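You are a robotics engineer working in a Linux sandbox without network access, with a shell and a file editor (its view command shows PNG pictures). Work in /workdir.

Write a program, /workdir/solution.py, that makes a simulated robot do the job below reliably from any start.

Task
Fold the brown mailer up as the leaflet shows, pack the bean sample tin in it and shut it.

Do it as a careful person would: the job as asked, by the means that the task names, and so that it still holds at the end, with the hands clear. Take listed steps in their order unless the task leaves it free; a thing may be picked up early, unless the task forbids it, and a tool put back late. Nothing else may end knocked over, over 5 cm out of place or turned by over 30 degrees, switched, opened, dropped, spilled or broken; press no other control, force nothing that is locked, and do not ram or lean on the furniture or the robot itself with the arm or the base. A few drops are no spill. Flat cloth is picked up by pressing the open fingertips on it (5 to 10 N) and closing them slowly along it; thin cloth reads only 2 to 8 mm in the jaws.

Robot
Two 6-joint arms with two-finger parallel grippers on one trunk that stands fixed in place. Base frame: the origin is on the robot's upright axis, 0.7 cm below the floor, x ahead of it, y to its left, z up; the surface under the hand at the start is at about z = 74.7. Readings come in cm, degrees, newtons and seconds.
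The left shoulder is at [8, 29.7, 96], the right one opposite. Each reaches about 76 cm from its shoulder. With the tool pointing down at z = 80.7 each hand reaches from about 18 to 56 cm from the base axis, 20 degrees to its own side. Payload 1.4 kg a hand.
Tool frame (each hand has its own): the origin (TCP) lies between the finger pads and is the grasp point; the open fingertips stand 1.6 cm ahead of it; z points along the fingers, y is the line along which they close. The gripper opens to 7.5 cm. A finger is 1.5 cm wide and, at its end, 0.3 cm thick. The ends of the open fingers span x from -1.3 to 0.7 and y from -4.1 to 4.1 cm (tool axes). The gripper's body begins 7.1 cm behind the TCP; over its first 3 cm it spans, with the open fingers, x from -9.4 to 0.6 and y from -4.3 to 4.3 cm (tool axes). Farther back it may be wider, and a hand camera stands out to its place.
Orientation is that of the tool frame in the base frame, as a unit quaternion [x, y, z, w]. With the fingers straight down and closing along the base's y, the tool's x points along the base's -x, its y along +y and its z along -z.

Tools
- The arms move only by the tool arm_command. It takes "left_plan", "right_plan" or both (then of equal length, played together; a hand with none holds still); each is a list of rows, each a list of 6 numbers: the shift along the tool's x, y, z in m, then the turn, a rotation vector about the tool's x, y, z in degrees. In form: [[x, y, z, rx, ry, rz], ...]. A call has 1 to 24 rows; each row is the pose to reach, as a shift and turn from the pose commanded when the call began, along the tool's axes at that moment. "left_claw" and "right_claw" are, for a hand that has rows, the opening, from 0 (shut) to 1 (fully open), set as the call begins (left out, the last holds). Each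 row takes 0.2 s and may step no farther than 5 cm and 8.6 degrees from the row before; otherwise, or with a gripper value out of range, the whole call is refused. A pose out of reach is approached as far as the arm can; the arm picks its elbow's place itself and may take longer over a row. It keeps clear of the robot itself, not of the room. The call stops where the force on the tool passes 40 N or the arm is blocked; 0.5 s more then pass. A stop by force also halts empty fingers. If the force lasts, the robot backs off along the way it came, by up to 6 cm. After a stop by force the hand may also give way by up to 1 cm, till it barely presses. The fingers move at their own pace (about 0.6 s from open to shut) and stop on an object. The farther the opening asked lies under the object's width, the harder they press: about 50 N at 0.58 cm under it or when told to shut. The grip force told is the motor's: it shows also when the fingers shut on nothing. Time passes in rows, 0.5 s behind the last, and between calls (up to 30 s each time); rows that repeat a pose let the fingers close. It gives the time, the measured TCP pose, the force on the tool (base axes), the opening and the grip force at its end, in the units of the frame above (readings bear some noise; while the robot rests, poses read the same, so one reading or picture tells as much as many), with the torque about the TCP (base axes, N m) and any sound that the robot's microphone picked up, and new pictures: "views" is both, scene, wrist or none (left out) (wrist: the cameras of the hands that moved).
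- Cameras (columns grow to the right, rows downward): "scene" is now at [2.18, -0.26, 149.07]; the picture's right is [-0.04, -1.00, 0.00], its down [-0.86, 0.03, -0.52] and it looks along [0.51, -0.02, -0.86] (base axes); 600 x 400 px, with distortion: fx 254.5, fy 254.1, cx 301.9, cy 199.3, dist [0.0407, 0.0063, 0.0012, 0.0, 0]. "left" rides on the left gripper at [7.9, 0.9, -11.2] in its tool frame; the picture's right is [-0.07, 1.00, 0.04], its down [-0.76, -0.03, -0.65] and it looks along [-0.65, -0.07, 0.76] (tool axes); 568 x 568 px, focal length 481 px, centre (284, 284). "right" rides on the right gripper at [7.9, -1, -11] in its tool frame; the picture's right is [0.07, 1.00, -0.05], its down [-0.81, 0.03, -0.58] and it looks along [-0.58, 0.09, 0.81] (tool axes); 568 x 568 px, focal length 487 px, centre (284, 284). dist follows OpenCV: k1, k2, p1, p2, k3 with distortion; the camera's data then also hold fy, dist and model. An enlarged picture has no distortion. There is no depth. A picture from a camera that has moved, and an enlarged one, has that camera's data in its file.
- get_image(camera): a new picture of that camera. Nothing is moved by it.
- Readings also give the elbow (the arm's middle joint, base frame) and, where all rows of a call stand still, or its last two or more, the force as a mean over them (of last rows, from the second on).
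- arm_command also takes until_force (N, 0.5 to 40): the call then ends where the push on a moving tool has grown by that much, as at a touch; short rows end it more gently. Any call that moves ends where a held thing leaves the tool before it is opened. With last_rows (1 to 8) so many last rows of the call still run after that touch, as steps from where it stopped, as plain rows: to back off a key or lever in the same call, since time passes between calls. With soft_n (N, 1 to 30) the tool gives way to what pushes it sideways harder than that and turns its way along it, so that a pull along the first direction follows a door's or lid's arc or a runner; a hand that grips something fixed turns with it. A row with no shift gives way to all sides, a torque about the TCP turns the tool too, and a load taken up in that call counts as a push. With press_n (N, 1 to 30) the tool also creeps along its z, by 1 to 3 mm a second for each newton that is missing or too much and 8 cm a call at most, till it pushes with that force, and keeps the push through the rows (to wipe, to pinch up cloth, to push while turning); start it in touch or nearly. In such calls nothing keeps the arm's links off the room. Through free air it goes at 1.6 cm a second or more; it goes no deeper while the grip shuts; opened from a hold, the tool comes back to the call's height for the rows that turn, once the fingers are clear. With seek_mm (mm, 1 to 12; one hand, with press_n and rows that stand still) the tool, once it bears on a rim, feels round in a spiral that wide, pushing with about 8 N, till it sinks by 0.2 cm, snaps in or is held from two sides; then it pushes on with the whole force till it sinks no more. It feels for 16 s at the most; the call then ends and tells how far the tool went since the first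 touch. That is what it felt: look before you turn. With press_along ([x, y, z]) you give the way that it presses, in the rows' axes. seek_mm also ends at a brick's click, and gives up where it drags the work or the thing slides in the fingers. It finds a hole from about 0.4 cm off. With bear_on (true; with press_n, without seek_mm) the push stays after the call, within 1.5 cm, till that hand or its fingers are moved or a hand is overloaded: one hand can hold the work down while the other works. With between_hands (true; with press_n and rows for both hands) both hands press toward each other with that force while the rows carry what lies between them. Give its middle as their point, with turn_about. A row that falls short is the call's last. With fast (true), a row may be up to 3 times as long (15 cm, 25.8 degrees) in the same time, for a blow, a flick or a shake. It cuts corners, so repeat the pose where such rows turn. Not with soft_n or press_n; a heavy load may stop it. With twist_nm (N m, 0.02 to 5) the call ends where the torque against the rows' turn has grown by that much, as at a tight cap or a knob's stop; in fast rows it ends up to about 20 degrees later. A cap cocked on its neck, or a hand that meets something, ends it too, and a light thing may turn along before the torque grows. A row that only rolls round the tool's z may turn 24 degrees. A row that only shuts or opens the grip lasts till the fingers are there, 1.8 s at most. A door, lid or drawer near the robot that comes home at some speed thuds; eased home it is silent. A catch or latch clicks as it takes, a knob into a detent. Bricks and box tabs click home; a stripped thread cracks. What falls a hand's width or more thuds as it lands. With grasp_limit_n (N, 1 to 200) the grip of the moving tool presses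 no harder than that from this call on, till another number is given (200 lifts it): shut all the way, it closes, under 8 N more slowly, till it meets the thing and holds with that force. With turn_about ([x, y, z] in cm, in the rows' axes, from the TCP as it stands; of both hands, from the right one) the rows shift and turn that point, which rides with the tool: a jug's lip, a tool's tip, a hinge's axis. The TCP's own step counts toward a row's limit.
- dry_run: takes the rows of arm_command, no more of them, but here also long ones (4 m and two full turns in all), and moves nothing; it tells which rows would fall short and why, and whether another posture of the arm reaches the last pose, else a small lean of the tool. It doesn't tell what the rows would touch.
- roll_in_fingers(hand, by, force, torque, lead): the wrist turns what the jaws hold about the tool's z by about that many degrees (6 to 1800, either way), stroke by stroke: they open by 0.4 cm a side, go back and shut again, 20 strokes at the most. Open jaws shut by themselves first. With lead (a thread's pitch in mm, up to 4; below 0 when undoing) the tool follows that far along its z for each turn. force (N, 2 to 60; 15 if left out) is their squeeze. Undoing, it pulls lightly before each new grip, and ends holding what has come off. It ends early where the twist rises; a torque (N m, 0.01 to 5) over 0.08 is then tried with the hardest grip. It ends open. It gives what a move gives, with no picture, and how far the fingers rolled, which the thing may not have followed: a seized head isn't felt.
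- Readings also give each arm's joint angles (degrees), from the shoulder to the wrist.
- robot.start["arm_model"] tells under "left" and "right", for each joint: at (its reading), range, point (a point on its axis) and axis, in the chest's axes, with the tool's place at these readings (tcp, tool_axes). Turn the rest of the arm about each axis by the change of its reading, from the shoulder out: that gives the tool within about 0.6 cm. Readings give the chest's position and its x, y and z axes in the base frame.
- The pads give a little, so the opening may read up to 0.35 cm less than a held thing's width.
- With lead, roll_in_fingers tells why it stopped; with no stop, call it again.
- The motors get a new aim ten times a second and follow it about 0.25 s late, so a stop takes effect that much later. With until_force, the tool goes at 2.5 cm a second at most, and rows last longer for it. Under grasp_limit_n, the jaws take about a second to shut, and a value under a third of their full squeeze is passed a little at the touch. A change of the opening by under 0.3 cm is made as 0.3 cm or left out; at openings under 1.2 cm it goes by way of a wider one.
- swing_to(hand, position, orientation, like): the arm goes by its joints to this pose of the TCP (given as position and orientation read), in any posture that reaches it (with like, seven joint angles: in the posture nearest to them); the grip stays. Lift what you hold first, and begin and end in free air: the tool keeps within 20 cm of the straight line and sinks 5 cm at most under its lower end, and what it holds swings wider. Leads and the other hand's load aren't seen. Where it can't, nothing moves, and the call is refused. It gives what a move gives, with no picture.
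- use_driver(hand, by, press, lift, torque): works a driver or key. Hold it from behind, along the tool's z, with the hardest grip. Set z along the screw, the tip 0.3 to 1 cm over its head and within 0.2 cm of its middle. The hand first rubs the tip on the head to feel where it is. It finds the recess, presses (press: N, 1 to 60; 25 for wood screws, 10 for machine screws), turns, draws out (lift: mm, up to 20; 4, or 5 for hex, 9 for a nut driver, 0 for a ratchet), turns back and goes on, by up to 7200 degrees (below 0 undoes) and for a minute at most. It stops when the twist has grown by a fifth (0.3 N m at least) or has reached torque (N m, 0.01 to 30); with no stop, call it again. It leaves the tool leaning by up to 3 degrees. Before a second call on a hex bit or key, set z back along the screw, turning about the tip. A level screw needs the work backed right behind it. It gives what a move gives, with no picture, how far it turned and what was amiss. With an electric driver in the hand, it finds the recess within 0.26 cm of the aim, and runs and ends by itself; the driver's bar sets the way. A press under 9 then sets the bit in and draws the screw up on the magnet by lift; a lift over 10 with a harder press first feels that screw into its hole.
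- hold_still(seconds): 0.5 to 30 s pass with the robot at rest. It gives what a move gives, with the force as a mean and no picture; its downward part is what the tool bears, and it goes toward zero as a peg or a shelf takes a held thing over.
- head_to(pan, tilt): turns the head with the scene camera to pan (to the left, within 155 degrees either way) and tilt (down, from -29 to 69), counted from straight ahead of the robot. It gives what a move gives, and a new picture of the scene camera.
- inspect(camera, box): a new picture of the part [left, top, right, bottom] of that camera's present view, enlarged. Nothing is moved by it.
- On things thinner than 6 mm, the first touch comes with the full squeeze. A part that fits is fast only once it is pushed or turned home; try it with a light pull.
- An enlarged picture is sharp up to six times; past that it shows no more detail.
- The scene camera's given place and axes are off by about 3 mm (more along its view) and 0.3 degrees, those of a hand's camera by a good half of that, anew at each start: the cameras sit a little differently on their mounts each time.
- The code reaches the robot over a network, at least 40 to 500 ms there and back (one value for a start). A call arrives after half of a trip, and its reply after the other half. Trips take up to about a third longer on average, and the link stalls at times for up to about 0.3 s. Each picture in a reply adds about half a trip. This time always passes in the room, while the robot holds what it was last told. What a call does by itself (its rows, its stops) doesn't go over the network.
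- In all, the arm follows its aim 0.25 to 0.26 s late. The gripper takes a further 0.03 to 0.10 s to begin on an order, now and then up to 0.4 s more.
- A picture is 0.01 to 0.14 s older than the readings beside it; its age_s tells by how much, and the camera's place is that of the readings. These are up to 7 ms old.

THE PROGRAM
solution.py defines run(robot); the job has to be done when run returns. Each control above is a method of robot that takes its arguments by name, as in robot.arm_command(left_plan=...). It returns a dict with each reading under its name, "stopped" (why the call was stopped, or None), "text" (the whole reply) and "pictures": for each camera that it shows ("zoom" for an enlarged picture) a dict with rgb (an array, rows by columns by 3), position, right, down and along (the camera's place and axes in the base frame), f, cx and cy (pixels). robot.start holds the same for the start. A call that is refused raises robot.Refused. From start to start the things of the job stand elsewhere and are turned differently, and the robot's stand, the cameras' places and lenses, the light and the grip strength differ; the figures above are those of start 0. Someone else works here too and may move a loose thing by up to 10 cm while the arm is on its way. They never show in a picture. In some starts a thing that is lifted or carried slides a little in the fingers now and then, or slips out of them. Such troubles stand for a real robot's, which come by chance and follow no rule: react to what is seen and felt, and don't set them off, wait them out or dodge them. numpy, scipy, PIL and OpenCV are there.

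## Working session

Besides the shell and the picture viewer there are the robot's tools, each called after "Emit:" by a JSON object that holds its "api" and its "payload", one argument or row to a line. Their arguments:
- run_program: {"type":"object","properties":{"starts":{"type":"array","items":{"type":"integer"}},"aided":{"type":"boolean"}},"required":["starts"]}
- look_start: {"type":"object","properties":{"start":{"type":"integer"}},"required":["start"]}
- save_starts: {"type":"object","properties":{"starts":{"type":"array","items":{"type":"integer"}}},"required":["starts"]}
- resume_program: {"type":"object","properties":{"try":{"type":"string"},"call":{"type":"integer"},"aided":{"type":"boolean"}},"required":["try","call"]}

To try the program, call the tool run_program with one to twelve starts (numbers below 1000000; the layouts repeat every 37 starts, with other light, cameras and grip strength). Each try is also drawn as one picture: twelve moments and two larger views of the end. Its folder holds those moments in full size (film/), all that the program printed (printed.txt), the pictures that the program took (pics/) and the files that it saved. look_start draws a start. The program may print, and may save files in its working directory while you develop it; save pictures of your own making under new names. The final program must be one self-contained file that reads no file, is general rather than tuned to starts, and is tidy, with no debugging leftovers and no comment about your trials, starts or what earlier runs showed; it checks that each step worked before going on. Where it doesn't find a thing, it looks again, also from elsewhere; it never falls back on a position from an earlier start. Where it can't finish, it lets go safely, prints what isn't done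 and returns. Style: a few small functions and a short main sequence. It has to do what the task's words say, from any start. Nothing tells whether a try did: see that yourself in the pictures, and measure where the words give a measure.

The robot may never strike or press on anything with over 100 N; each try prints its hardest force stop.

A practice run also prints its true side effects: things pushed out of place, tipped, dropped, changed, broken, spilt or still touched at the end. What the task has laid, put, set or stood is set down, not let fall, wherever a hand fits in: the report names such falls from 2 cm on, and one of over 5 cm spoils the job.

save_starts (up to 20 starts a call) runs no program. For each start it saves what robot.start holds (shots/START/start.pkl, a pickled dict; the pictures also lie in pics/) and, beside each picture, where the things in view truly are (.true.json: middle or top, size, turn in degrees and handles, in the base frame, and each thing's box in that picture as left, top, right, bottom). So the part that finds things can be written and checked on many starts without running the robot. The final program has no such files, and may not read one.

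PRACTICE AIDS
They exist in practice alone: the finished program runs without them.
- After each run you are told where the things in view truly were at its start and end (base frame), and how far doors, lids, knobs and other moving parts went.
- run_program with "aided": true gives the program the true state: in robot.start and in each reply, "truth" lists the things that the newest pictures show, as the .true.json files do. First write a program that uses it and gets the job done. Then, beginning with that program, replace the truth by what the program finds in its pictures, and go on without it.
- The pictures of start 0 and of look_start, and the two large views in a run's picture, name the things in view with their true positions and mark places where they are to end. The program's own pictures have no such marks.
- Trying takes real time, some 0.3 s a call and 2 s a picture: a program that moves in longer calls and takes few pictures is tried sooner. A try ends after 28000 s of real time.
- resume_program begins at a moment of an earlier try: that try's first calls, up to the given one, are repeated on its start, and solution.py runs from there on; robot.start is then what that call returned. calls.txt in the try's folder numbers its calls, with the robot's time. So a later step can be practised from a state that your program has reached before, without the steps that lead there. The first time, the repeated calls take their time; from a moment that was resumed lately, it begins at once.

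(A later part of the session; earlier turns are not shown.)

```bash
cd /workdir && cat m6_tidy.py m7_steps.py
```

```text
# ---------------------------------------------------------------- making room

BEST_STATION = np.array([41, 2, TABLE_GUESS, -90])
RIGHT_HAND_ROOM = np.array([[28, -2, 2, 7], [33, -2, 2, 7]])
LID_SHADOW = np.array([[17, 12, 2, 3], [17, 18, 2, 3], [16, 25, 2, 3]])
DRAG_SPOTS = [*product(['base'], (0, 7, -7), [0]), *product(['back'], (0, 7, -7), [9.5]), *product(['lid'], (0, 7, -7), [19]),
              ('left outer', -14, 0), ('left inner', -21, 0), ('right outer', 14, 0), ('right inner', 21, 0)]


def ridge(arm):
    return np.array([-10.5 * arm.side, 0, WALL + CARD])


def placed(mailer, balls):
    return np.column_stack([mailer.world(balls[:, :3]), balls[:, 3]])


def choose_station(bench):
    """Where the blank should lie: on the table, in reach of both arms, and with room beside the leaflet."""
    def cost(place):
        mailer = Mailer(place)
        inland = bench.inland(mailer.world(np.array([[12, 0, 0], [9, -5, 0], [-18, -10, 0]])))
        lacks = [2.5 - ball_gap(mailer.footprint(), bench.fence), 3 - min(inland)]
        return np.sum(np.clip(lacks, 0, None) ** 2) + np.sum(((mailer.place - BEST_STATION) / [2, 7, 1, 5]) ** 2)
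    return np.array(min(product((40, 41, 42), range(-7, 17), [bench.mailer.place[2]], (-93, -90, -88)), key=cost))


def slide_path(start, goal, clearance):
    """Places along the table from start to goal, by a detour if the straight way has too little clearance."""
    def path(shift, share):
        via = (start + goal) / 2 + [*shift, 0, share * (goal[3] - start[3])]
        return np.vstack([np.linspace(start, via, 6)[:-1], np.linspace(via, goal, 6)])
    wanted = min(1.5, clearance(start), clearance(goal)) - .5
    return first_good((path(*option) for option in product(sorted(product(range(-12, 13, 4), repeat=2), key=norm), (0, .4, -.4))),
                      lambda places: min(map(clearance, places)) - wanted + 1)


def blank_path(bench, things):
    return slide_path(bench.mailer.place, bench.station,
                      lambda place: min(ball_gap(Mailer(place).footprint(), things), bench.inland(place[:3]) - 9))


def sliding(places, spot, R, force):
    """The poses of a fingertip that bears on a spot of a thing and slides it through these places."""
    points = np.array([Mailer(place).world(np.array(spot)) for place in places])
    pulls = [NIL, *(.42 * step / max(norm(step), .02) for step in np.diff(points, axis=0))]
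    return ([Pose(points[0] + 3 * Z, R), Pose(points[0], R)] + [Pose(p, R, force * (pull - Z)) for p, pull in zip(points, pulls)]
            + [Pose(points[-1], R, -force * Z), Pose(points[-1], R), Pose(points[-1] + 3 * Z, R)])


def way_ease(bench, arm, way, scenes):
    """How freely the arm goes along a sliding way; scenes are the things around at its successive places."""
    def ease(pose, command, things):
        things = things[things[:, 2] + things[:, 3] > pose.p[2] + 1]
        return min(arm.angles_for(pose)[1] / 10, bench.room(arm, pose, things, True) / 2.5, bench.inland(pose.p) / 2,
                   mount_gap(arm.balls(command)) / 1.5)
    poses = way[2:-3:2]
    return min(map(ease, poses, arm.commands(poses), scenes[::2]))


def slide(bench, ways):
    """Go along sliding ways, and at their ends pull harder till the fingers have got there."""
    def go(parts):
        if not bench.move(parts, 1.):
            raise Failed('a hand was stopped while it slid something')
    for arm, way in ways.items():
        bench.travel(arm, way[0], 0)
    go({arm: way[1:3] for arm, way in ways.items()})
    ends = {arm: shifted(way[-4], arm.pose().p - way[2].p, way[-4].force) for arm, way in ways.items()}
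    go({arm: way[3:-3] for arm, way in ways.items()})
    for _ in range(6):
        misses = {arm: np.clip(end.p - arm.pose().p, -1, 1) * (U + V) for arm, end in ends.items()}
        if max(map(norm, misses.values())) < .25:
            break
        go({arm: [arm.goal._replace(force=arm.goal.force + 1.3 * miss)] for arm, miss in misses.items()})
    go({arm: [shifted(pose, (arm.pose().p - pose.p) * (U + V), pose.force) for pose in way[-3:]] for arm, way in ways.items()})


def drag_mailer(bench):
    """Press both hands on level parts of the mailer and slide it a part of its way to the station."""
    places = blank_path(bench, np.vstack([bench.fence, tin_balls(bench.tin)]))
    places = places[abs(places[:, 3] - places[0, 3]) < 42]
    spots = [bench.mailer.folded(name, np.array([u, v, CARD])) for name, u, v in DRAG_SPOTS]
    spots = [spot for spot in spots if spot[2] < 1] + [ridge(arm) for arm in bench.arms if arm.name + ' top' in bench.locked]
    scenes = [np.vstack([bench.fence, Mailer(place, bench.mailer.folds).balls()]) for place in places]

    def ways(arm):
        def ease(way):
            return min(1, way_ease(bench, arm, way, scenes))
        hands = [axes(turn(-90 * Z) @ slant(-20 * arm.side, front), turn(roll * Z) @ -U)
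                 for roll, front in product((0, 70, -70), (15, 0, 30))]
        found = [first_good((sliding(places, spot, R, 12) for R in filter(blunt, hands)), ease) for spot in spots]
        return [(way, ease(way)) for way in found]

    def merit(pair):
        (left, a), (right, b) = pair
        gap = min(ball_gap(bench.left.balls(left[k]), bench.right.balls(right[k])) for k in (0, -1))
        return (30 * min(a, b, gap / 9) - abs(norm(left[1].p - right[1].p) - 22)
                - norm(bench.mailer.local((left[1].p + right[1].p) / 2) - 5 * V) / 2)
    (left, _), (right, _) = best = max(product(*map(ways, bench.arms)), key=merit)
    print('  drag', places[-1], bench.mailer.local(left[1].p), bench.mailer.local(right[1].p), round(merit(best)))
    slide(bench, {bench.left: left, bench.right: right})
    bench.mailer.place = places[-1].copy()
    bench.park(*bench.arms)


def slide_tin(bench, keep_out):
    """Press a fingertip on the tin and slide it towards the right arm, to a place outside these balls."""
    card = np.vstack([bench.mailer.footprint(), bench.fence])
    goals = [np.array([x, y, *bench.tin[2:]]) for x, y in product(range(30, 76, 2), range(-44, 16, 2))]
    goals = [goal for goal in goals if bench.inland(tin_balls(goal)[:, :3]).min() > 3 and ball_gap(tin_balls(goal), keep_out) > 1.5]
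    goals.sort(key=lambda goal: abs(norm(goal[:2] - shoulder(-1)[:2]) - 42) + norm(goal - bench.tin) / 3)

    def clearance(place):
        return min(ball_gap(tin_balls(place), card), bench.inland(place[:3]) - 3)

    def ways():
        for lean, arm, roll in product((15, 30, 45, 54), bench.arms[::-1], (0, 40, -40, 80, -80)):
            out = unit((places[3, :3] - shoulder(arm.side)) * (U + V))
            if blunt(R := axes(sin(lean) * out - cos(lean) * Z, -out) @ turn(roll * Z)):
                yield arm, sliding(places, TIN[2] * Z, R, 10)
    places = first_good((slide_path(bench.tin, goal, clearance) for goal in goals[:30:3]),
                        lambda places: min(map(clearance, places)) - min(0, clearance(bench.tin)) + 1.6)
    scenes = [np.vstack([bench.fence, bench.mailer.balls()])] * len(places)
    arm, way = first_good(ways(), lambda option: way_ease(bench, *option, scenes))
    print('  slide', arm.name, way[1].p, way[-2].p, way[0].R[2], round(way_ease(bench, arm, way, scenes), 1), round(min(map(clearance, places)), 1))
    slide(bench, {arm: way})
    bench.tin = places[-1]
    bench.park(arm)


# ---------------------------------------------------------------- front wall and back wall

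def settled(angle):
    """Where a crease comes to rest after it was folded so far."""
    return .55 * angle - 3


def overfold(bench, name, usual):
    """How far to fold a crease so that it rests square: as usual, or by as much more as it fell short before."""
    bench.tops[name] = min(176, bench.tops[name] + (89 - bench.mailer.folds[name]) / .6 * (bench.mailer.folds[name] > 65)
                           if name in bench.tops else usual)
    return bench.tops[name]


def wedge(bench, arm, entry, way):
    """Slide the leaning fingers under a lifted flap as far as its root, and lift what it hangs on."""
    reach(bench, arm, shifted(entry, 2 * Z - .5 * U))
    stroke(bench, arm, [shifted(entry, NIL, -Z), shifted(between(entry, way[0], 5)[1], NIL, 3 * U - Z),
                        shifted(way[0], NIL, 4 * U - Z)], .7)
    note(bench, 'under', arm)
    follow(bench, arm, [shifted(pose, NIL, pose.force + (1 + .5 * pose.force[2]) * U) for pose in way[1:]], V + Z)
    note(bench, 'lifted', arm)


def lift_ear(bench):
    edge = Edge('left front ear', (-16.65, -9.3), axes(slant(0, 5), -V), 7, 1.5)
    hold(bench, bench.right, product((2, 4, 6), (-2, 0, 2)), [prying(bench.mailer, edge, a) for a in range(0, 70, 10)], 24)
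    bench.mailer.folds[edge.panel] = settled(pry(bench, bench.left, edge, 55))


def lift_front(bench):
    R = turn(-10 * Z) @ axes(slant(-54, 3), -V)
    way = [pushing(bench.mailer, 'front', a, (-9.6, -11.3, -min(.5, a / 20)), turn(-.5 * min(a, 56) * U) @ R, 7 * min(1, a / 14))
           for a in (*range(0, 65, 8), 64)]
    hold(bench, bench.right, product((0, 2), (0, 2)), way, 24, bench.mailer.swept('front', 75))
    wedge(bench, bench.left, shifted(way[0], -7.5 * U), way)
    stroke(bench, bench.left, eased(way[:2:-1]) + [shifted(way[2], NIL), shifted(way[2], -8 * U)])
    bench.mailer.folds['front'] = settled(70)


def front_grip(arm, angle, lean=20):
    """The pose that pinches the front wall and holds it at this angle, and the mailer down by it."""
    R = turn((90 - angle) * U)
    return Pose(R @ [(lean / 9 - 9) * arm.side, 0, 3] - HALF_DEPTH * V, R @ axes(slant(-lean * arm.side), -arm.side * U), -16 * Z)


def to_front(bench, arm, lean):
    """The way to the front wall, as it leans: above it, with the open fingers round it, and pinching it."""
    rest = bench.mailer.folds['front']
    angle = np.clip(rest + 18, 60, 90)
    grip = shifted(front_grip(arm, angle, lean), NIL)
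    around = shifted(grip, max(0, WALL * sin(angle - rest) - 1.3) * turn((90 - angle) * U) @ -V)
    return [shifted(around, -3.5 * grip.R[:, 2] + 2 * Z + V), shifted(around, -3.5 * grip.R[:, 2]), around, grip]


def take_front(bench, arm, lean=20):
    above, *down, grip = to_front(bench, arm, lean)
    reach(bench, arm, above, 5)
    stroke(bench, arm, down)
    note(bench, 'around', arm)
    pinch(bench, arm, grip, CARD)


def tipped(pose, pivot, by, force=NIL):
    return Pose(pivot + (pose.p - pivot) @ turn(by).T, turn(by) @ pose.R, turn(by) @ force)


def crease_back(bench):
    """Hold the back wall flat and tilt the base up by the front wall, so that afterwards the lid stays lifted."""
    def tilting(lean):
        return [tipped(front_grip(arm, 60 - tilt / 2.2, lean), HALF_DEPTH * V, -tilt * U, min(2.4, tilt / 5) * Z)
                for tilt in range(0, 85, 12)]
    mailer, arm = bench.mailer, bench.left
    lean = first_good((30, 38, 22, 45, 14), lambda lean: leeway(bench, arm, to_front(bench, arm, lean) + tilting(lean)))
    way = tilting(lean)
    card = Pose(np.vstack([mailer.folded(name, COVER[name]) for name in set(PANELS) - set(family('back'))]), np.eye(3))
    swept = np.vstack([mailer.world(tipped(card, HALF_DEPTH * V, -tilt * U).p) for tilt in (50, 70, 88)])
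    hold(bench, bench.right, product((6, 8.5), (9, 10)), way, 18, np.insert(swept, 3, CARD, 1))
    take_front(bench, arm, lean)
    follow(bench, arm, way[1:])
    note(bench, 'top', arm)
    stroke(bench, arm, [shifted(pose, NIL) for pose in way[:2:-1]], 2)
    let_go(bench)
    mailer.folds['back'] = 33
    withdraw(bench, bench.right, 8 * Z + 6 * U)
    bench.park(bench.right)
    stroke(bench, arm, [shifted(pose, NIL) for pose in way[2::-1]], 2)
    stroke(bench, arm, [shifted(front_grip(arm, angle, lean), NIL, -8 * Z) for angle in (60, 75, 90, 75, 60)])
    stroke(bench, arm, way[:1], gap=4)
    withdraw(bench, arm, -6 * way[0].R[:, 2], 4 * Z + V)
    mailer.folds['front'] = settled(90)


def raise_back(bench):
    plan = plan_sweep(bench, bench.right, 'back', (4, 21, 0), 142, 72, 2.4, 'lid', {'lid': 2.5}, (12.5, 22, 0))
    hold(bench, bench.left, [(-16.2, 0), (-19, 0)], plan.way, 22, bench.mailer.swept('back', 155))
    sweep(bench, bench.right, plan)


# ---------------------------------------------------------------- ears and side walls

FINGER_EDGE, NOTCH_PUSH = np.array([-3.1, 0, -3.2]), U / 6 - Z


def pinch_front(bench, arm):
    """Hold the front wall upright, and the mailer down by it."""
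    take_front(bench, arm)
    stroke(bench, arm, [front_grip(arm, 90)])
    bench.holder, bench.grip, bench.held, bench.mailer.folds['front'] = arm, front_grip(arm, 90), 'front', 90
    note(bench, 'upright', arm)


def fold_ear(bench, arm, wall):
    name, s = f'{arm.name} {wall} ear', -arm.side
    how = (dict(spot=(14.5 * s, 9.1, 0), start=(15.6 * s, 10.8, 0), give={'back': .9}) if wall == 'back'
           else dict(spot=(14.5 * s, -9.6, 0)))
    sweep(bench, arm, plan_sweep(bench, arm, name, top=overfold(bench, name, 165), rest=90, force=2.2, **how))


def hold_ears(bench, arm):
    """Lay the fingers' slanted edges in the notch between the left ears, and so hold both long walls upright."""
    mailer, R = bench.mailer, turn(-10 * Z) @ axes(slant(-36, 12), U)

    def bearing(back, spot, force):
        point = mailer.bent('back', back).folded('left back ear', np.array([*spot, CARD / 2]))
        return Pose(point - 1.5 * V - R @ FINGER_EDGE, R, force * NOTCH_PUSH)
    way = [bearing(back, (-13.7, 12.5), push) for back, push in zip(np.linspace(mailer.folds['back'], 92, 4), (3, 5, 7, 9))]
    grip = bearing(92, (-15.3, 11.9), 22)
    reach(bench, arm, shifted(way[0], 3.5 * Z - 3 * V - 2 * U), 1.2)
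    bench.grip = front_grip(bench.holder, 93)
    stroke(bench, arm, [shifted(way[0], 1.2 * Z)])
    arm.contact = FINGER_EDGE
    for pose in way + [shifted(grip, NIL, push * NOTCH_PUSH + along * V) for push, along in ((12, -5), (18, -7), (18, 8), (22, 0))]:
        stroke(bench, arm, [pose], .5)
        note(bench, 'notch', arm)
    let_go(bench, True)
    bench.holder, bench.grip, bench.held = arm, grip._replace(p=mailer.local(arm.pose().p)), 'ears'
    mailer.folds.update(front=90, back=90)
    note(bench, 'alone', arm)


def lean_lid(bench):
    """Bend the lid back a little, so that its wings are out of the inner walls' way."""
    sweep(bench, bench.right, plan_sweep(bench, bench.right, 'lid', (1, 24.5, CARD), -22, -9, 2.4))


def pinch_side(bench, arm):
    """Hold the mailer down by its finished right wall."""
    grip = tip((10.5, -1.3, 2.5), slant(0, 20), -V, -18 * Z)
    reach(bench, arm, backed(grip), 4)
    stroke(bench, arm, [shifted(grip, NIL)])
    pinch(bench, arm, shifted(grip, NIL), 1)
    stroke(bench, arm, [grip])
    bench.holder, bench.grip, bench.held = arm, grip, 'side'
    note(bench, 'side %.2f' % arm.gap, arm)


def raise_side(bench, arm):
    """Tip the mailer up by the wall that is held, put the fingers under the side's flap, and fold that up."""
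    s, mailer, holder, (outer, strip, inner) = -arm.side, bench.mailer, bench.holder, family(arm.name + ' outer')
    R, before = axes(slant(52 * s, 15), -V), holder.pose().p
    level = front_grip(holder, 90) if bench.held == 'front' else bench.grip
    way = [touching(mailer.bent(outer, wall).bent(inner, mailer.folds[inner] + 14), inner, (21 * s, -2, 0), R, 1.7)[0]
           for wall in np.linspace(12, 90, 8)]
    reach(bench, arm, shifted(way[0], 6 * s * U + Z))
    bench.grip = shifted(tipped(level, level.p, -8 * s * V), 2.5 * Z, Z)
    stroke(bench, arm, [shifted(way[0], 6 * s * U), shifted(way[0], NIL)], .7)
    note(bench, 'under', arm)
    for bench.grip in shifted(level, NIL, -2 * Z), level:
        stroke(bench, arm, way[:1], .7)
    mailer.place[:2] += (holder.pose().p - before)[:2]
    note(bench, 'lowered', arm)
    if bench.held == 'front':
        bench.grip, mailer.folds['front'] = front_grip(holder, 82), 82
    follow(bench, arm, way[1:])
    note(bench, 'top', arm)
    stroke(bench, arm, [shifted(pose, NIL) for pose in way[:1:-1]] + [shifted(way[1], 5 * s * U)], 1.5)
    mailer.folds[outer] = settled(90)


PALM_EDGE = np.array([.3, 0, -8.7])


def straddling(mailer, arm, wall, top, lean, spot=(19.7, -2), gap=4.2):
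    """The pose with one finger on this spot of the inner wall and the other outside, and that finger's place."""
    s, (outer, strip, inner) = -arm.side, family(arm.name + ' outer')
    state = mailer.bent(outer, wall).bent(strip, top).bent(inner, mailer.folds[inner] + 10 * (top > mailer.folds[strip] + 4))
    finger = state.folded(inner, np.array([spot[0] * s, spot[1], -.1]))
    return tip(finger + gap / 2 * (s * cos(lean) * U - sin(lean) * Z), slant(lean * s, 24)), finger


def creasing(mailer, arm, wall, top, lean, moments, *where):
    """The straddling pose whose push gives these moments at the outer wall's foot and at its top."""
    pose, finger = straddling(mailer, arm, wall, top, lean, *where)
    outer, strip, _ = family(arm.name + ' outer')
    levers = [np.cross(arm.side * V, finger - mailer.bent(outer, wall).folded(name, PANELS[name].hinge)) for name in (outer, strip)]
    return shifted(pose, NIL, np.linalg.solve([*levers, V], [*moments, 0]))


def crease_top(bench, arm):
    """Stand the outer wall up, bend its top crease over the ears, and fold that further while the wall leans out."""
    s, mailer, (outer, strip, _) = -arm.side, bench.mailer, family(arm.name + ' outer')
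    rest = mailer.folds[outer]
    way = [shifted(straddling(mailer, arm, wall, mailer.folds[strip] + 2, 50)[0], NIL,
                   np.interp(wall, [rest, 90], [0, 2.5]) * mailer.bent(outer, wall).ways(outer)[1])
           for wall in np.linspace(max(26, rest - 12), 90, 7)]
    over = [shifted(straddling(mailer, arm, 90, top, lean)[0], NIL, -force * (s * cos(dip) * U + sin(dip) * Z))
            for top, lean, dip, force in ((8, 50, 22, 5), (22, 48, 36, 8), (45, 45, 56, 8.5), (64, 38, 72, 9))]
    reach(bench, arm, shifted(way[0], 6 * s * U), 4.2)
    stroke(bench, arm, way[:1])
    follow(bench, arm, way[1:] + way[-1:])
    note(bench, 'up', arm)
    for pose in over:
        stroke(bench, arm, [pose], .3)
        if norm(mailer.local(arm.pose().p) - pose.p) > 2.3:
            raise Failed('the finger slid off the inner wall')
    note(bench, 'over', arm)
    follow(bench, arm, [creasing(mailer, arm, wall, top, 30, (foot, 23)) for wall, top, foot in
                        ((82, 80, 8), (72, 90, -3), (60, 100, -12), (48, 107, -16))], U)
    note(bench, 'out', arm)
    stroke(bench, arm, [creasing(mailer, arm, 50, top, 30, (0, moment)) for top, moment in ((85, 10), (60, 0), (35, 0))])
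    mailer.folds.update({outer: 49, strip: settled(108)})
    note(bench, 'creased', arm)


def astride(arm):
    """The pose with a finger on either side of a double wall and the palm just over it."""
    return tip((-10.5 * arm.side, 2.5, 1.8), slant(0, 48), -V)


def roll_side(bench, arm):
    """Roll the inner wall over the ears and down into the box."""
    s, mailer = -arm.side, bench.mailer
    rest, strip, _ = (mailer.folds[name] for name in family(arm.name + ' outer'))
    way = [creasing(mailer, arm, wall, top, lean, moments, (21.5, -1), 5.8) for wall, top, lean, *moments in
           ((rest, strip - 20, 30, 0, 0), (rest, strip, 30, 0, 0), (60, strip + 6, 30, 7, 3), (75, strip + 10, 28, 17, 5),
            (90, 68, 25, 28, 9), (90, 80, 18, 34, 26))]
    stroke(bench, arm, way[:1], gap=5.8)
    follow(bench, arm, way[1:], U)
    note(bench, 'home', arm)
    stroke(bench, arm, [tip((9.3 * s, -.5, 3.5), slant(0, 26), -V, -3 * Z)], .4)
    note(bench, 'down', arm)
    stroke(bench, arm, [shifted(astride(arm), -.7 * s * U)], .5, gap=4.4)
    note(bench, 'around', arm)


def squeeze_side(bench, arm):
    """Squeeze the double wall, bear on it with the palm, and ease the fingers till the tabs drop into their slots."""
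    pressing, clicks = shifted(astride(arm), -.6 * Z, -20 * Z), bench.clicks
    stroke(bench, arm, [astride(arm)] * 4, gap=.6, grasp_limit_n=200)
    note(bench, 'shut %.2f' % arm.gap, arm)
    arm.contact = PALM_EDGE
    for gap, push in (1.02, 15), (1.09, 14), (.95, 13), (1.05, 12), (1.14, 11), (.98, 10), (.91, 10), (1.05, 16):
        if bench.held == 'ears':
            bench.grip = bench.grip._replace(force=push * NOTCH_PUSH)
        stroke(bench, arm, [pressing] * 2, gap=.6)
        stroke(bench, arm, [pressing] * 7, gap=gap)
        state(bench, 'cycle', arm)
        if bench.clicks > clicks:
            stroke(bench, arm, [pressing] * 4, gap=1.5)
            bench.locked |= {'front', 'back', arm.name + ' front ear', arm.name + ' back ear', *family(arm.name + ' outer')}
            break
    stroke(bench, arm, [astride(arm)])
    stroke(bench, arm, [astride(arm)], gap=3)
    withdraw(bench, arm, 6 * Z - 3 * V)
    state(bench, 'off', arm)
    bench.mailer.folds.update(dict.fromkeys({*family(arm.name + ' outer'), *bench.locked}, 90))
```

```bash
cd /workdir && cat m8_shut.py m9_main.py; cat ft
```

```text
# ---------------------------------------------------------------- the tin

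def tin_grip(bench):
    """The ease with which the right hand can take the tin, its lean, and its pose."""
    things = np.vstack([bench.fence, bench.mailer.balls()])

    def option(tilt, lean, flip):
        pose = Pose(bench.tin[:3] + (1 + abs(tilt) / 40) * Z,
                    turn((bench.tin[3] + flip) * Z) @ turn(tilt * U) @ axes(slant(lean), U))
        margin = min(bench.right.angles_for(shifted(pose, up * Z))[1] for up in (0, 6))
        return min(margin / 8, ball_gap(bench.right.balls(pose, 7.5), things) / 1.5), lean, pose
    return first_good((option(*each) for each in product((0, 8, -8, 15, -15), (15, 8, 22, 30), (0, 180))), lambda found: found[0])


def take_tin(bench, arm, take):
    bench.travel(arm, shifted(take, 6 * Z), 7.5)
    seen = fit_tin(bench.look_from(arm), bench.tin)
    print('  tin', bench.tin, seen)
    if seen is None or norm(seen[:2] - bench.tin[:2]) > .9 or abs(sin(seen[3] - bench.tin[3])) > .15:
        raise Failed('the tin is not where it was')
    take = shifted(take, (seen - bench.tin)[:3] * .7)
    if not (bench.move({arm: [take]}, 1.) and bench.move({arm: [take] * 8}, gap=0, grasp_limit_n=45)
            and abs(arm.gap - TIN[1]) < .5):
        raise Failed('the tin is not in the fingers')
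    balls, bench.tin = tin_balls(bench.tin), None
    arm.load = np.column_stack([(balls[:, :3] - take.p) @ take.R, balls[:, 3]])
    if not bench.move({arm: [shifted(take, 6 * Z)]}, 1.):
        raise Failed('the tin slipped')


def pack_tin(bench):
    arm, (ease, lean, take) = bench.right, tin_grip(bench)
    if ease < .7:
        return slide_tin(bench, bench.mailer.footprint() + [0, 0, 0, 3])
    put = Pose(np.array([-1, 0, 1.6]), turn(7 * U) @ axes(slant(lean), U))
    take_tin(bench, arm, take)
    reach(bench, arm, shifted(put, 8 * Z - V), None)
    stroke(bench, arm, [shifted(put, .7 * Z)])
    stroke(bench, arm, [shifted(put, NIL, -4 * Z)], .3)
    note(bench, 'put %.2f' % arm.gap, arm)
    arm.load = NOTHING
    stroke(bench, arm, [put] * 4, gap=6.3)
    stroke(bench, arm, [shifted(put, 8 * Z - V)], 1.5)


# ---------------------------------------------------------------- shutting

def fold_wing(bench, arm):
    s = -arm.side
    plan = plan_sweep(bench, arm, arm.name + ' wing', (13.9 * s, 18.6, 0), overfold(bench, arm.name + ' wing', 166), 90, 3.5, give={'lid': 3.5})
    hold(bench, bench.other(arm), [(u * s, -.5, CARD + TIN[2]) for u in (-2, -4)], plan.way, 20,
         bench.mailer.swept(plan.name, 166))
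    sweep(bench, arm, plan)


def hold_ridge(bench, arm):
    bear_down(bench, arm, tip((-10.1 * arm.side, 1.5, WALL + CARD), slant(-31 * arm.side, 10), -V, -25 * Z))
    bench.held = 'ridge'
    note(bench, 'ridge', arm)


def fold_tuck(bench, arm):
    """Pinch the tuck flap by its end and roll it forward."""
    def pinching(lean, lid, tuck):
        state = mailer.bent('lid', lid).bent('tuck', tuck)
        return Pose(state.folded('tuck', np.array([6.8 * s, 28.7, CARD / 2])), turn((lid + tuck) * U) @ axes(slant(lean * s), s * U),
                    -np.interp(tuck - rest[1], [0, 20], [0, 2.4]) * state.ways('lid')[1])

    def rolling(ahead, lean):
        way = [pinching(lean, *angles) for angles in np.linspace((rest[0] + ahead, rest[1]), (-10, 98), 8)]
        end = pinching(lean, -5, 52)
        return [backed(way[0], 5), *way, backed(end, 0), backed(end, 6)]
    mailer, s = bench.mailer, -arm.side
    rest = mailer.folds['lid'], mailer.folds['tuck']
    near, *way, end, away = first_good(starmap(rolling, product((0, 5), (70, 76, 64, 82, 58))), lambda way: leeway(bench, arm, way))
    reach(bench, arm, near, 5)
    stroke(bench, arm, way[:1])
    pinch(bench, arm, way[0], CARD)
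    stroke(bench, arm, way[1:] + way[-1:])
    note(bench, 'top', arm)
    mailer.folds.update(lid=-3, tuck=settled(98))
    stroke(bench, arm, [end])
    stroke(bench, arm, [end], gap=3)
    stroke(bench, arm, [away], 1.5)


def lower_lid(bench, arm):
    sweep(bench, arm, plan_sweep(bench, arm, 'lid', (0, 28.6, 0), 83, 46, 2.7, 'tuck', {'tuck': 1.5}, (-4 * arm.side, 28.6, 0)))


def tuck_in(bench, arm):
    """Push the tuck flap in under the lid, and lead it down behind the front wall."""
    def pressing(lean, lid, tuck, push, drag):
        state = mailer.bent('lid', lid).bent('tuck', tuck)
        pose = touching(state, 'tuck', (-3.5 * s, 30.3, 0), axes(slant(lean * s, 30), s * U), push)[0]
        return shifted(pose, NIL, pose.force + drag * state.ways('tuck')[0])
    mailer, s = bench.mailer, -arm.side
    rest, tuck = mailer.folds['lid'], mailer.folds['tuck']
    path = [(rest - 18, tuck, 0, 0), (rest, tuck, 0, 0), (54, tuck + 12, 2, -.8), (56, 80, 3.5, -1), (57, 95, 5.2, -.5),
            (58, 106, 6, .5), (58, 111, 6, .7), (64, 111, 6, 1.3), (70, 110, 6, 2), (75, 108, 5.5, 2.5)]
    way = first_good(([pressing(lean, *stage) for stage in path] for lean in (18, 26, 34)), lambda way: leeway(bench, arm, way))
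    reach(bench, arm, way[0])
    stroke(bench, arm, way[1:2], .6)
    follow(bench, arm, way[2:], V + Z)
    note(bench, 'in', arm)
    mailer.folds.update(lid=72, tuck=99)
    withdraw(bench, arm, 1.5 * Z - V, Z - 2 * V)


def press_lid(bench, arm):
    def pressing(out, front):
        R = axes(slant(-out * arm.side, front), -V)
        return [pushing(bench.mailer, 'lid', angle, (0, 23, 0), R, force) for angle, force in ((rest - 16, 0), (rest, 0), (90, 16))]
    rest = bench.mailer.folds['lid']
    way = first_good(starmap(pressing, product((5, 15), (10, 20))), lambda way: leeway(bench, arm, way))
    reach(bench, arm, way[0])
    stroke(bench, arm, way[1:], .5)
    note(bench, 'pressed', arm)
    bench.mailer.folds.update(lid=90, tuck=90)
    withdraw(bench, arm, 4 * Z)


# ---------------------------------------------------------------- the job

def look(bench):
    """Take the free hands out of the way and see how the mailer stands."""
    bench.park(*(arm for arm in bench.arms if arm is not bench.holder))
    if bench.holder and not bench.held:
        let_go(bench)
        bench.park(*bench.arms)
    loose = [name for name in NAMES[1:] if name not in bench.locked]
    pic = bench.look_close(bench.mailer.world(3 * V + 5 * Z), 180)
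    score = likeness(pic, np.vstack([arm.balls(arm.pose()) for arm in bench.arms]))
    bench.mailer = checked(bench, pic, fit_mailer(score, bench.mailer, loose))


def back_off(bench, arm):
    """Set down the tin if the hand has it, open the fingers unless they are shut, and draw them out."""
    if len(arm.load) and abs(arm.gap - TIN[1]) < .5:
        bench.move({arm: [shifted(arm.pose(), (bench.mailer.place[2] - arm.pose().p[2]) * Z)]}, .5, until_force=10)
    arm.load, pose = NOTHING, arm.pose()
    bench.move({arm: [pose] * 3}, gap=max(5, arm.gap + 1) * (arm.gap > .1))
    bench.move({arm: [shifted(pose, up * Z - 7 * pose.R[:, 2]) for up in (0, 3)]}, 1.5)


def recover(bench):
    """Let go of everything, and take both hands away."""
    for _ in range(3):
        try:
            for arm in sorted(bench.arms, key=lambda arm: arm is bench.holder):
                if arm is bench.holder:
                    let_go(bench)
                elif len(arm.load) or bench.room(arm, arm.pose(), bench.things()) < 3:
                    back_off(bench, arm)
            bench.park(*bench.arms)
            return
        except (Failed, bench.robot.Refused) as trouble:
            print('While letting go:', trouble)


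def ensure(bench, aim, done, step, tries=3, check=look, needed=True):
    """Do a step and check it, again and again till its aim is reached."""
    for _ in range(tries):
        if done():
            return
        begin(bench, aim)
        try:
            step()
            check(bench)
        except (Failed, bench.robot.Refused) as trouble:
            print(f'Trying to {aim}: {trouble}')
            recover(bench)
            check(bench)
    if needed and not done():
        raise Failed(f'could not {aim}')


def bring_mailer(bench, place, slack, **options):
    """Drag the mailer towards its station till it is within the slack of this place."""
    ensure(bench, 'turn the mailer to face the robot', lambda: all(abs(bench.mailer.place - place) < slack),
           lambda: drag_mailer(bench), needed=False, **options)


def straighten(bench):
    if not bench.held:
        bring_mailer(bench, np.clip(BEST_STATION, bench.station - 1, bench.station + 1), (2, 3, 9, 5.5), tries=2)


def fold(bench, name, low, step, *args, high=125, held=None, unless=lambda: False, **options):
    def attempt():
        if held:
            holding(bench, *held)
        straighten(bench)
        step(bench, *args)
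    ensure(bench, f'fold the {name}', lambda: unless() or low < bench.mailer.folds[name] < high, attempt, **options)


def make_room(bench):
    survey(bench)
    for arm in bench.arms:
        calibrate(bench, arm, 5)
    bench.station = choose_station(bench)
    there = Mailer(bench.station)
    keep_out = np.vstack([*(Mailer(place).footprint()[::2] for place in blank_path(bench, bench.fence)[2:]),
                          there.footprint() + [0, 0, 0, 1.5], placed(there, RIGHT_HAND_ROOM), placed(there, LID_SHADOW)])
    print('station', bench.station, 'blank', bench.mailer.place, 'tin', bench.tin, 'edge %.0f %.0f' % (atan(*bench.edge[0][1::-1, 0]), bench.edge[1][0]))
    ensure(bench, 'slide the tin aside', lambda: ball_gap(tin_balls(bench.tin), keep_out) > -.5,
           lambda: slide_tin(bench, keep_out), 4, find_both)
    bring_mailer(bench, bench.station, (.8, 1.2, 9, 2.2), tries=6, check=find_blank)
    find_blank(bench, 1.5)
    for arm in bench.arms:
        calibrate(bench, arm, 11)


def raise_walls(bench):
    def attempt():
        straighten(bench)
        fold(bench, 'left front ear', 22, lift_ear, unless=lambda: bench.mailer.folds['front'] > 14, tries=4)
        fold(bench, 'front', 25, lift_front)
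        fold(bench, 'back', 22, crease_back)
        straighten(bench)
        raise_back(bench)
    ensure(bench, 'raise the front and back wall', lambda: bench.mailer.folds['back'] > 58, attempt)


def holding(bench, arm, what):
    """See to it that this hand holds the front wall, the ears or the finished side."""
    def take():
        if what == 'ears':
            holding(bench, bench.right, 'front')
        elif bench.holder:
            let_go(bench)
            look(bench)
        straighten(bench)
        {'front': pinch_front, 'ears': hold_ears, 'side': pinch_side, 'ridge': hold_ridge}[what](bench, arm)
    ensure(bench, f'hold the {what}', lambda: (bench.holder, bench.held) == (arm, what), take, 2)


def lock_side(bench, arm, held):
    holding(bench, bench.other(arm), held)
    begin(bench, 'roll')
    if sum(bench.mailer.folds[name] for name in family(arm.name + ' outer')) < 235:
        crease_top(bench, arm)
        roll_side(bench, arm)
    else:
        reach(bench, arm, shifted(astride(arm), 7 * Z - 3 * V), 4.4)
        stroke(bench, arm, [astride(arm)])
    squeeze_side(bench, arm)
    let_go(bench)


def fold_right_side(bench):
    left, right = bench.arms
    for arm in right, left:
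        for wall in 'back', 'front':
            fold(bench, f'{arm.name} {wall} ear', 70, fold_ear, arm, wall, held=(bench.other(arm), 'front'))
        fold(bench, 'right outer', 32, raise_side, right, held=(left, 'front'))
    fold(bench, 'lid', -30, lean_lid, high=-4, held=(left, 'ears'))
    lock_side(bench, right, 'ears')


def fold_left_side(bench):
    left, right = bench.arms
    for wall in 'back', 'front':
        fold(bench, f'left {wall} ear', 70, fold_ear, left, wall, held=(right, 'side'))
    fold(bench, 'left outer', 32, raise_side, left, held=(right, 'side'))
    lock_side(bench, left, 'side')


def fold_sides(bench):
    ensure(bench, 'lock the right wall', lambda: 'right top' in bench.locked, lambda: fold_right_side(bench))
    ensure(bench, 'lock the left wall', lambda: 'left top' in bench.locked, lambda: fold_left_side(bench))


def pack(bench):
    def check(bench):
        look(bench)
        find_tin(bench)
    find_tin(bench)
    ensure(bench, 'pack the tin', lambda: norm(bench.mailer.local(bench.tin[:3])) < 5, lambda: pack_tin(bench), 7, check)
    bench.packed, bench.tin = bench.mailer.local(bench.tin[:3]), None


def shut(bench):
    for arm in bench.arms[::-1]:
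        fold(bench, arm.name + ' wing', 80, fold_wing, arm)
    holder, arm = bench.arms if bench.mailer.local(6 * U)[0] > 0 else bench.arms[::-1]
    fold(bench, 'tuck', 38, fold_tuck, arm, held=(holder, 'ridge'))
    fold(bench, 'lid', 30, lower_lid, arm, held=(holder, 'ridge'))
    fold(bench, 'tuck', 80, tuck_in, arm, held=(holder, 'ridge'))
    recover(bench)
    fold(bench, 'lid', 85, press_lid, holder)
#!/bin/sh
# ft run start [from-pattern] [to-pattern]; T=1 shows traces, VI=1 vision
sed -n "/${3:-bias\|^from}/,/${4:-^END}/p" /workdir/runs/$1_start$2/full.txt | grep -v '^EXC\|^END' | if [ -n "$T" ]; then cat; else grep -v '~ x'; fi | if [ -n "$VI" ]; then cat; else sed 's/| vision.*//'; fi | sed 's/out of reach, approached as far as the arm can//; s/  */ /g; s/\[ /[/g; s/\. / /g; s/\.\]/]/g; s/ \]/]/g; s/-0 /0 /g; s/ tilt 0//; s/fold the //; s/\([^0-9]\)0\./\1./g' | cut -c1-${W:-170}
```

```bash
cd /workdir && W=260 ./ft 098 1 'station' | head -40; echo ------; W=260 ./ft 098 10 'station' | head -30; sed -n 48,66p runs/098_start1/calls.txt | cut -c1-260; ls runs/098_start1 runs/098_start1/film
```

```text
station [42 9 73.3 -90] blank [41.5 20.1 73.3 -22] tin [70.1 .9 73.3 115.5] edge 48 21
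## 49 slide the tin aside 72s
 slide right [70.1 .9 76.7] [66 -20 76.7] [-.6 .5 -.6] 1.2 3.0
 >> stopped in row 9 (right hand): the force on the tool passed its limit at 79 N (the readings are from after the stop); the commande
Trying to slide the tin aside: a hand was stopped while it slid something
 >> stopped in row 11 (right hand): the force on the tool passed its limit at 49 N (the readings are from after the stop); the command
## 63 slide the tin aside 93s
 slide right [70.1 .9 76.7] [66 -20 76.7] [-.6 .5 -.6] 1.2 3.0
 >> stopped in row 8 (right hand): the force on the tool passed its limit at 52 N (the readings are from after the stop); the commande
Trying to slide the tin aside: a hand was stopped while it slid something
 >> stopped in row 10 (right hand): the force on the tool passed its limit at 40 N (the readings are from after the stop); the command
## 76 slide the tin aside 113s
 slide right [70.1 .9 76.7] [66 -20 76.7] [-.6 .5 -.6] 1.2 3.0
## 93 slide the tin aside 137s
 slide right [70.1 .9 76.7] [66 -20 76.7] [-.6 .5 -.6] 1.2 3.0
------
station [42 8 73.7 -90] blank [42.9 8.1 73.7 -47.8] tin [70.5 3.7 73.7 147.9] edge 48 21
## 52 slide the tin aside 83s
 slide right [70.5 3.7 77.1] [62 -20 77.1] [-.6 .5 -.6] .2 -.1
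 LIMIT right [26.1 86.1 24 12 95.5 45.8]
 >> stopped in row 6 (right hand): the force on the tool passed its limit at 70 N (the readings are from after the stop); the commande
Trying to slide the tin aside: a hand was stopped while it slid something
 >> stopped in row 12 (right hand): the force on the tool passed its limit at 64 N (the readings are from after the stop); the command
## 66 slide the tin aside 106s
 slide right [70.5 3.7 77.1] [62 -20 77.1] [-.6 .5 -.6] .2 -.1
 >> stopped in row 6 (right hand): the force on the tool passed its limit at 50 N (the readings are from after the stop); the commande
Trying to slide the tin aside: a hand was stopped while it slid something
 >> stopped in row 12 (right hand): the force on the tool passed its limit at 65 N (the readings are from after the stop); the command
## 79 slide the tin aside 126s
 slide right [70.5 3.8 77.1] [62 -20 77.1] [-.6 .5 -.6] .2 -.1
 LIMIT right [27.3 82.9 23.7 15.5 96.1 45.8]
 >> stopped in row 6 (right hand): the force on the tool passed its limit at 103 N (the readings are from after the stop); the command
Trying to slide the tin aside: a hand was stopped while it slid something
 >> stopped in row 11 (right hand): the force on the tool passed its limit at 51 N (the readings are from after the stop); the command
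## 92 slide the tin aside 148s
 slide right [70.5 3.8 77.1] [62 -20 77.1] [-.6 .5 -.6] .2 -.1
 LIMIT right [27.3 82.9 23.6 15.6 96.1 45.8]
 LIMIT right [26.1 86.4 23.4 12.3 94.4 45.8]
48 104.6 s head_to
49 105.1 s inspect
50 107.1 s arm_command
51 112.5 s arm_command
52 114.5 s arm_command
53 116.9 s arm_command
54 119.1 s arm_command
55 121.7 s arm_command
56 124.3 s arm_command
57 129.7 s arm_command
58 131.3 s arm_command
59 132.1 s swing_to
60 133.2 s head_to
61 133.7 s inspect
62 134.8 s head_to
63 135.0 s inspect
64 140.8 s arm_command
65 142.8 s arm_command
66 145.2 s arm_command
runs/098_start1:
c49.ck
c63.ck
c76.ck
c93.ck
calls.txt
film
film.png
full.txt
log.pkl
pics
printed.txt
shots.pkl
solution.py

runs/098_start1/film:
00_0s.png
01_19s.png
02_38s.png
03_62s.png
04_82s.png
05_100s.png
06_130s.png
07_143s.png
08_173s.png
09_196s.png
10_230s.png
11_235s.png
```

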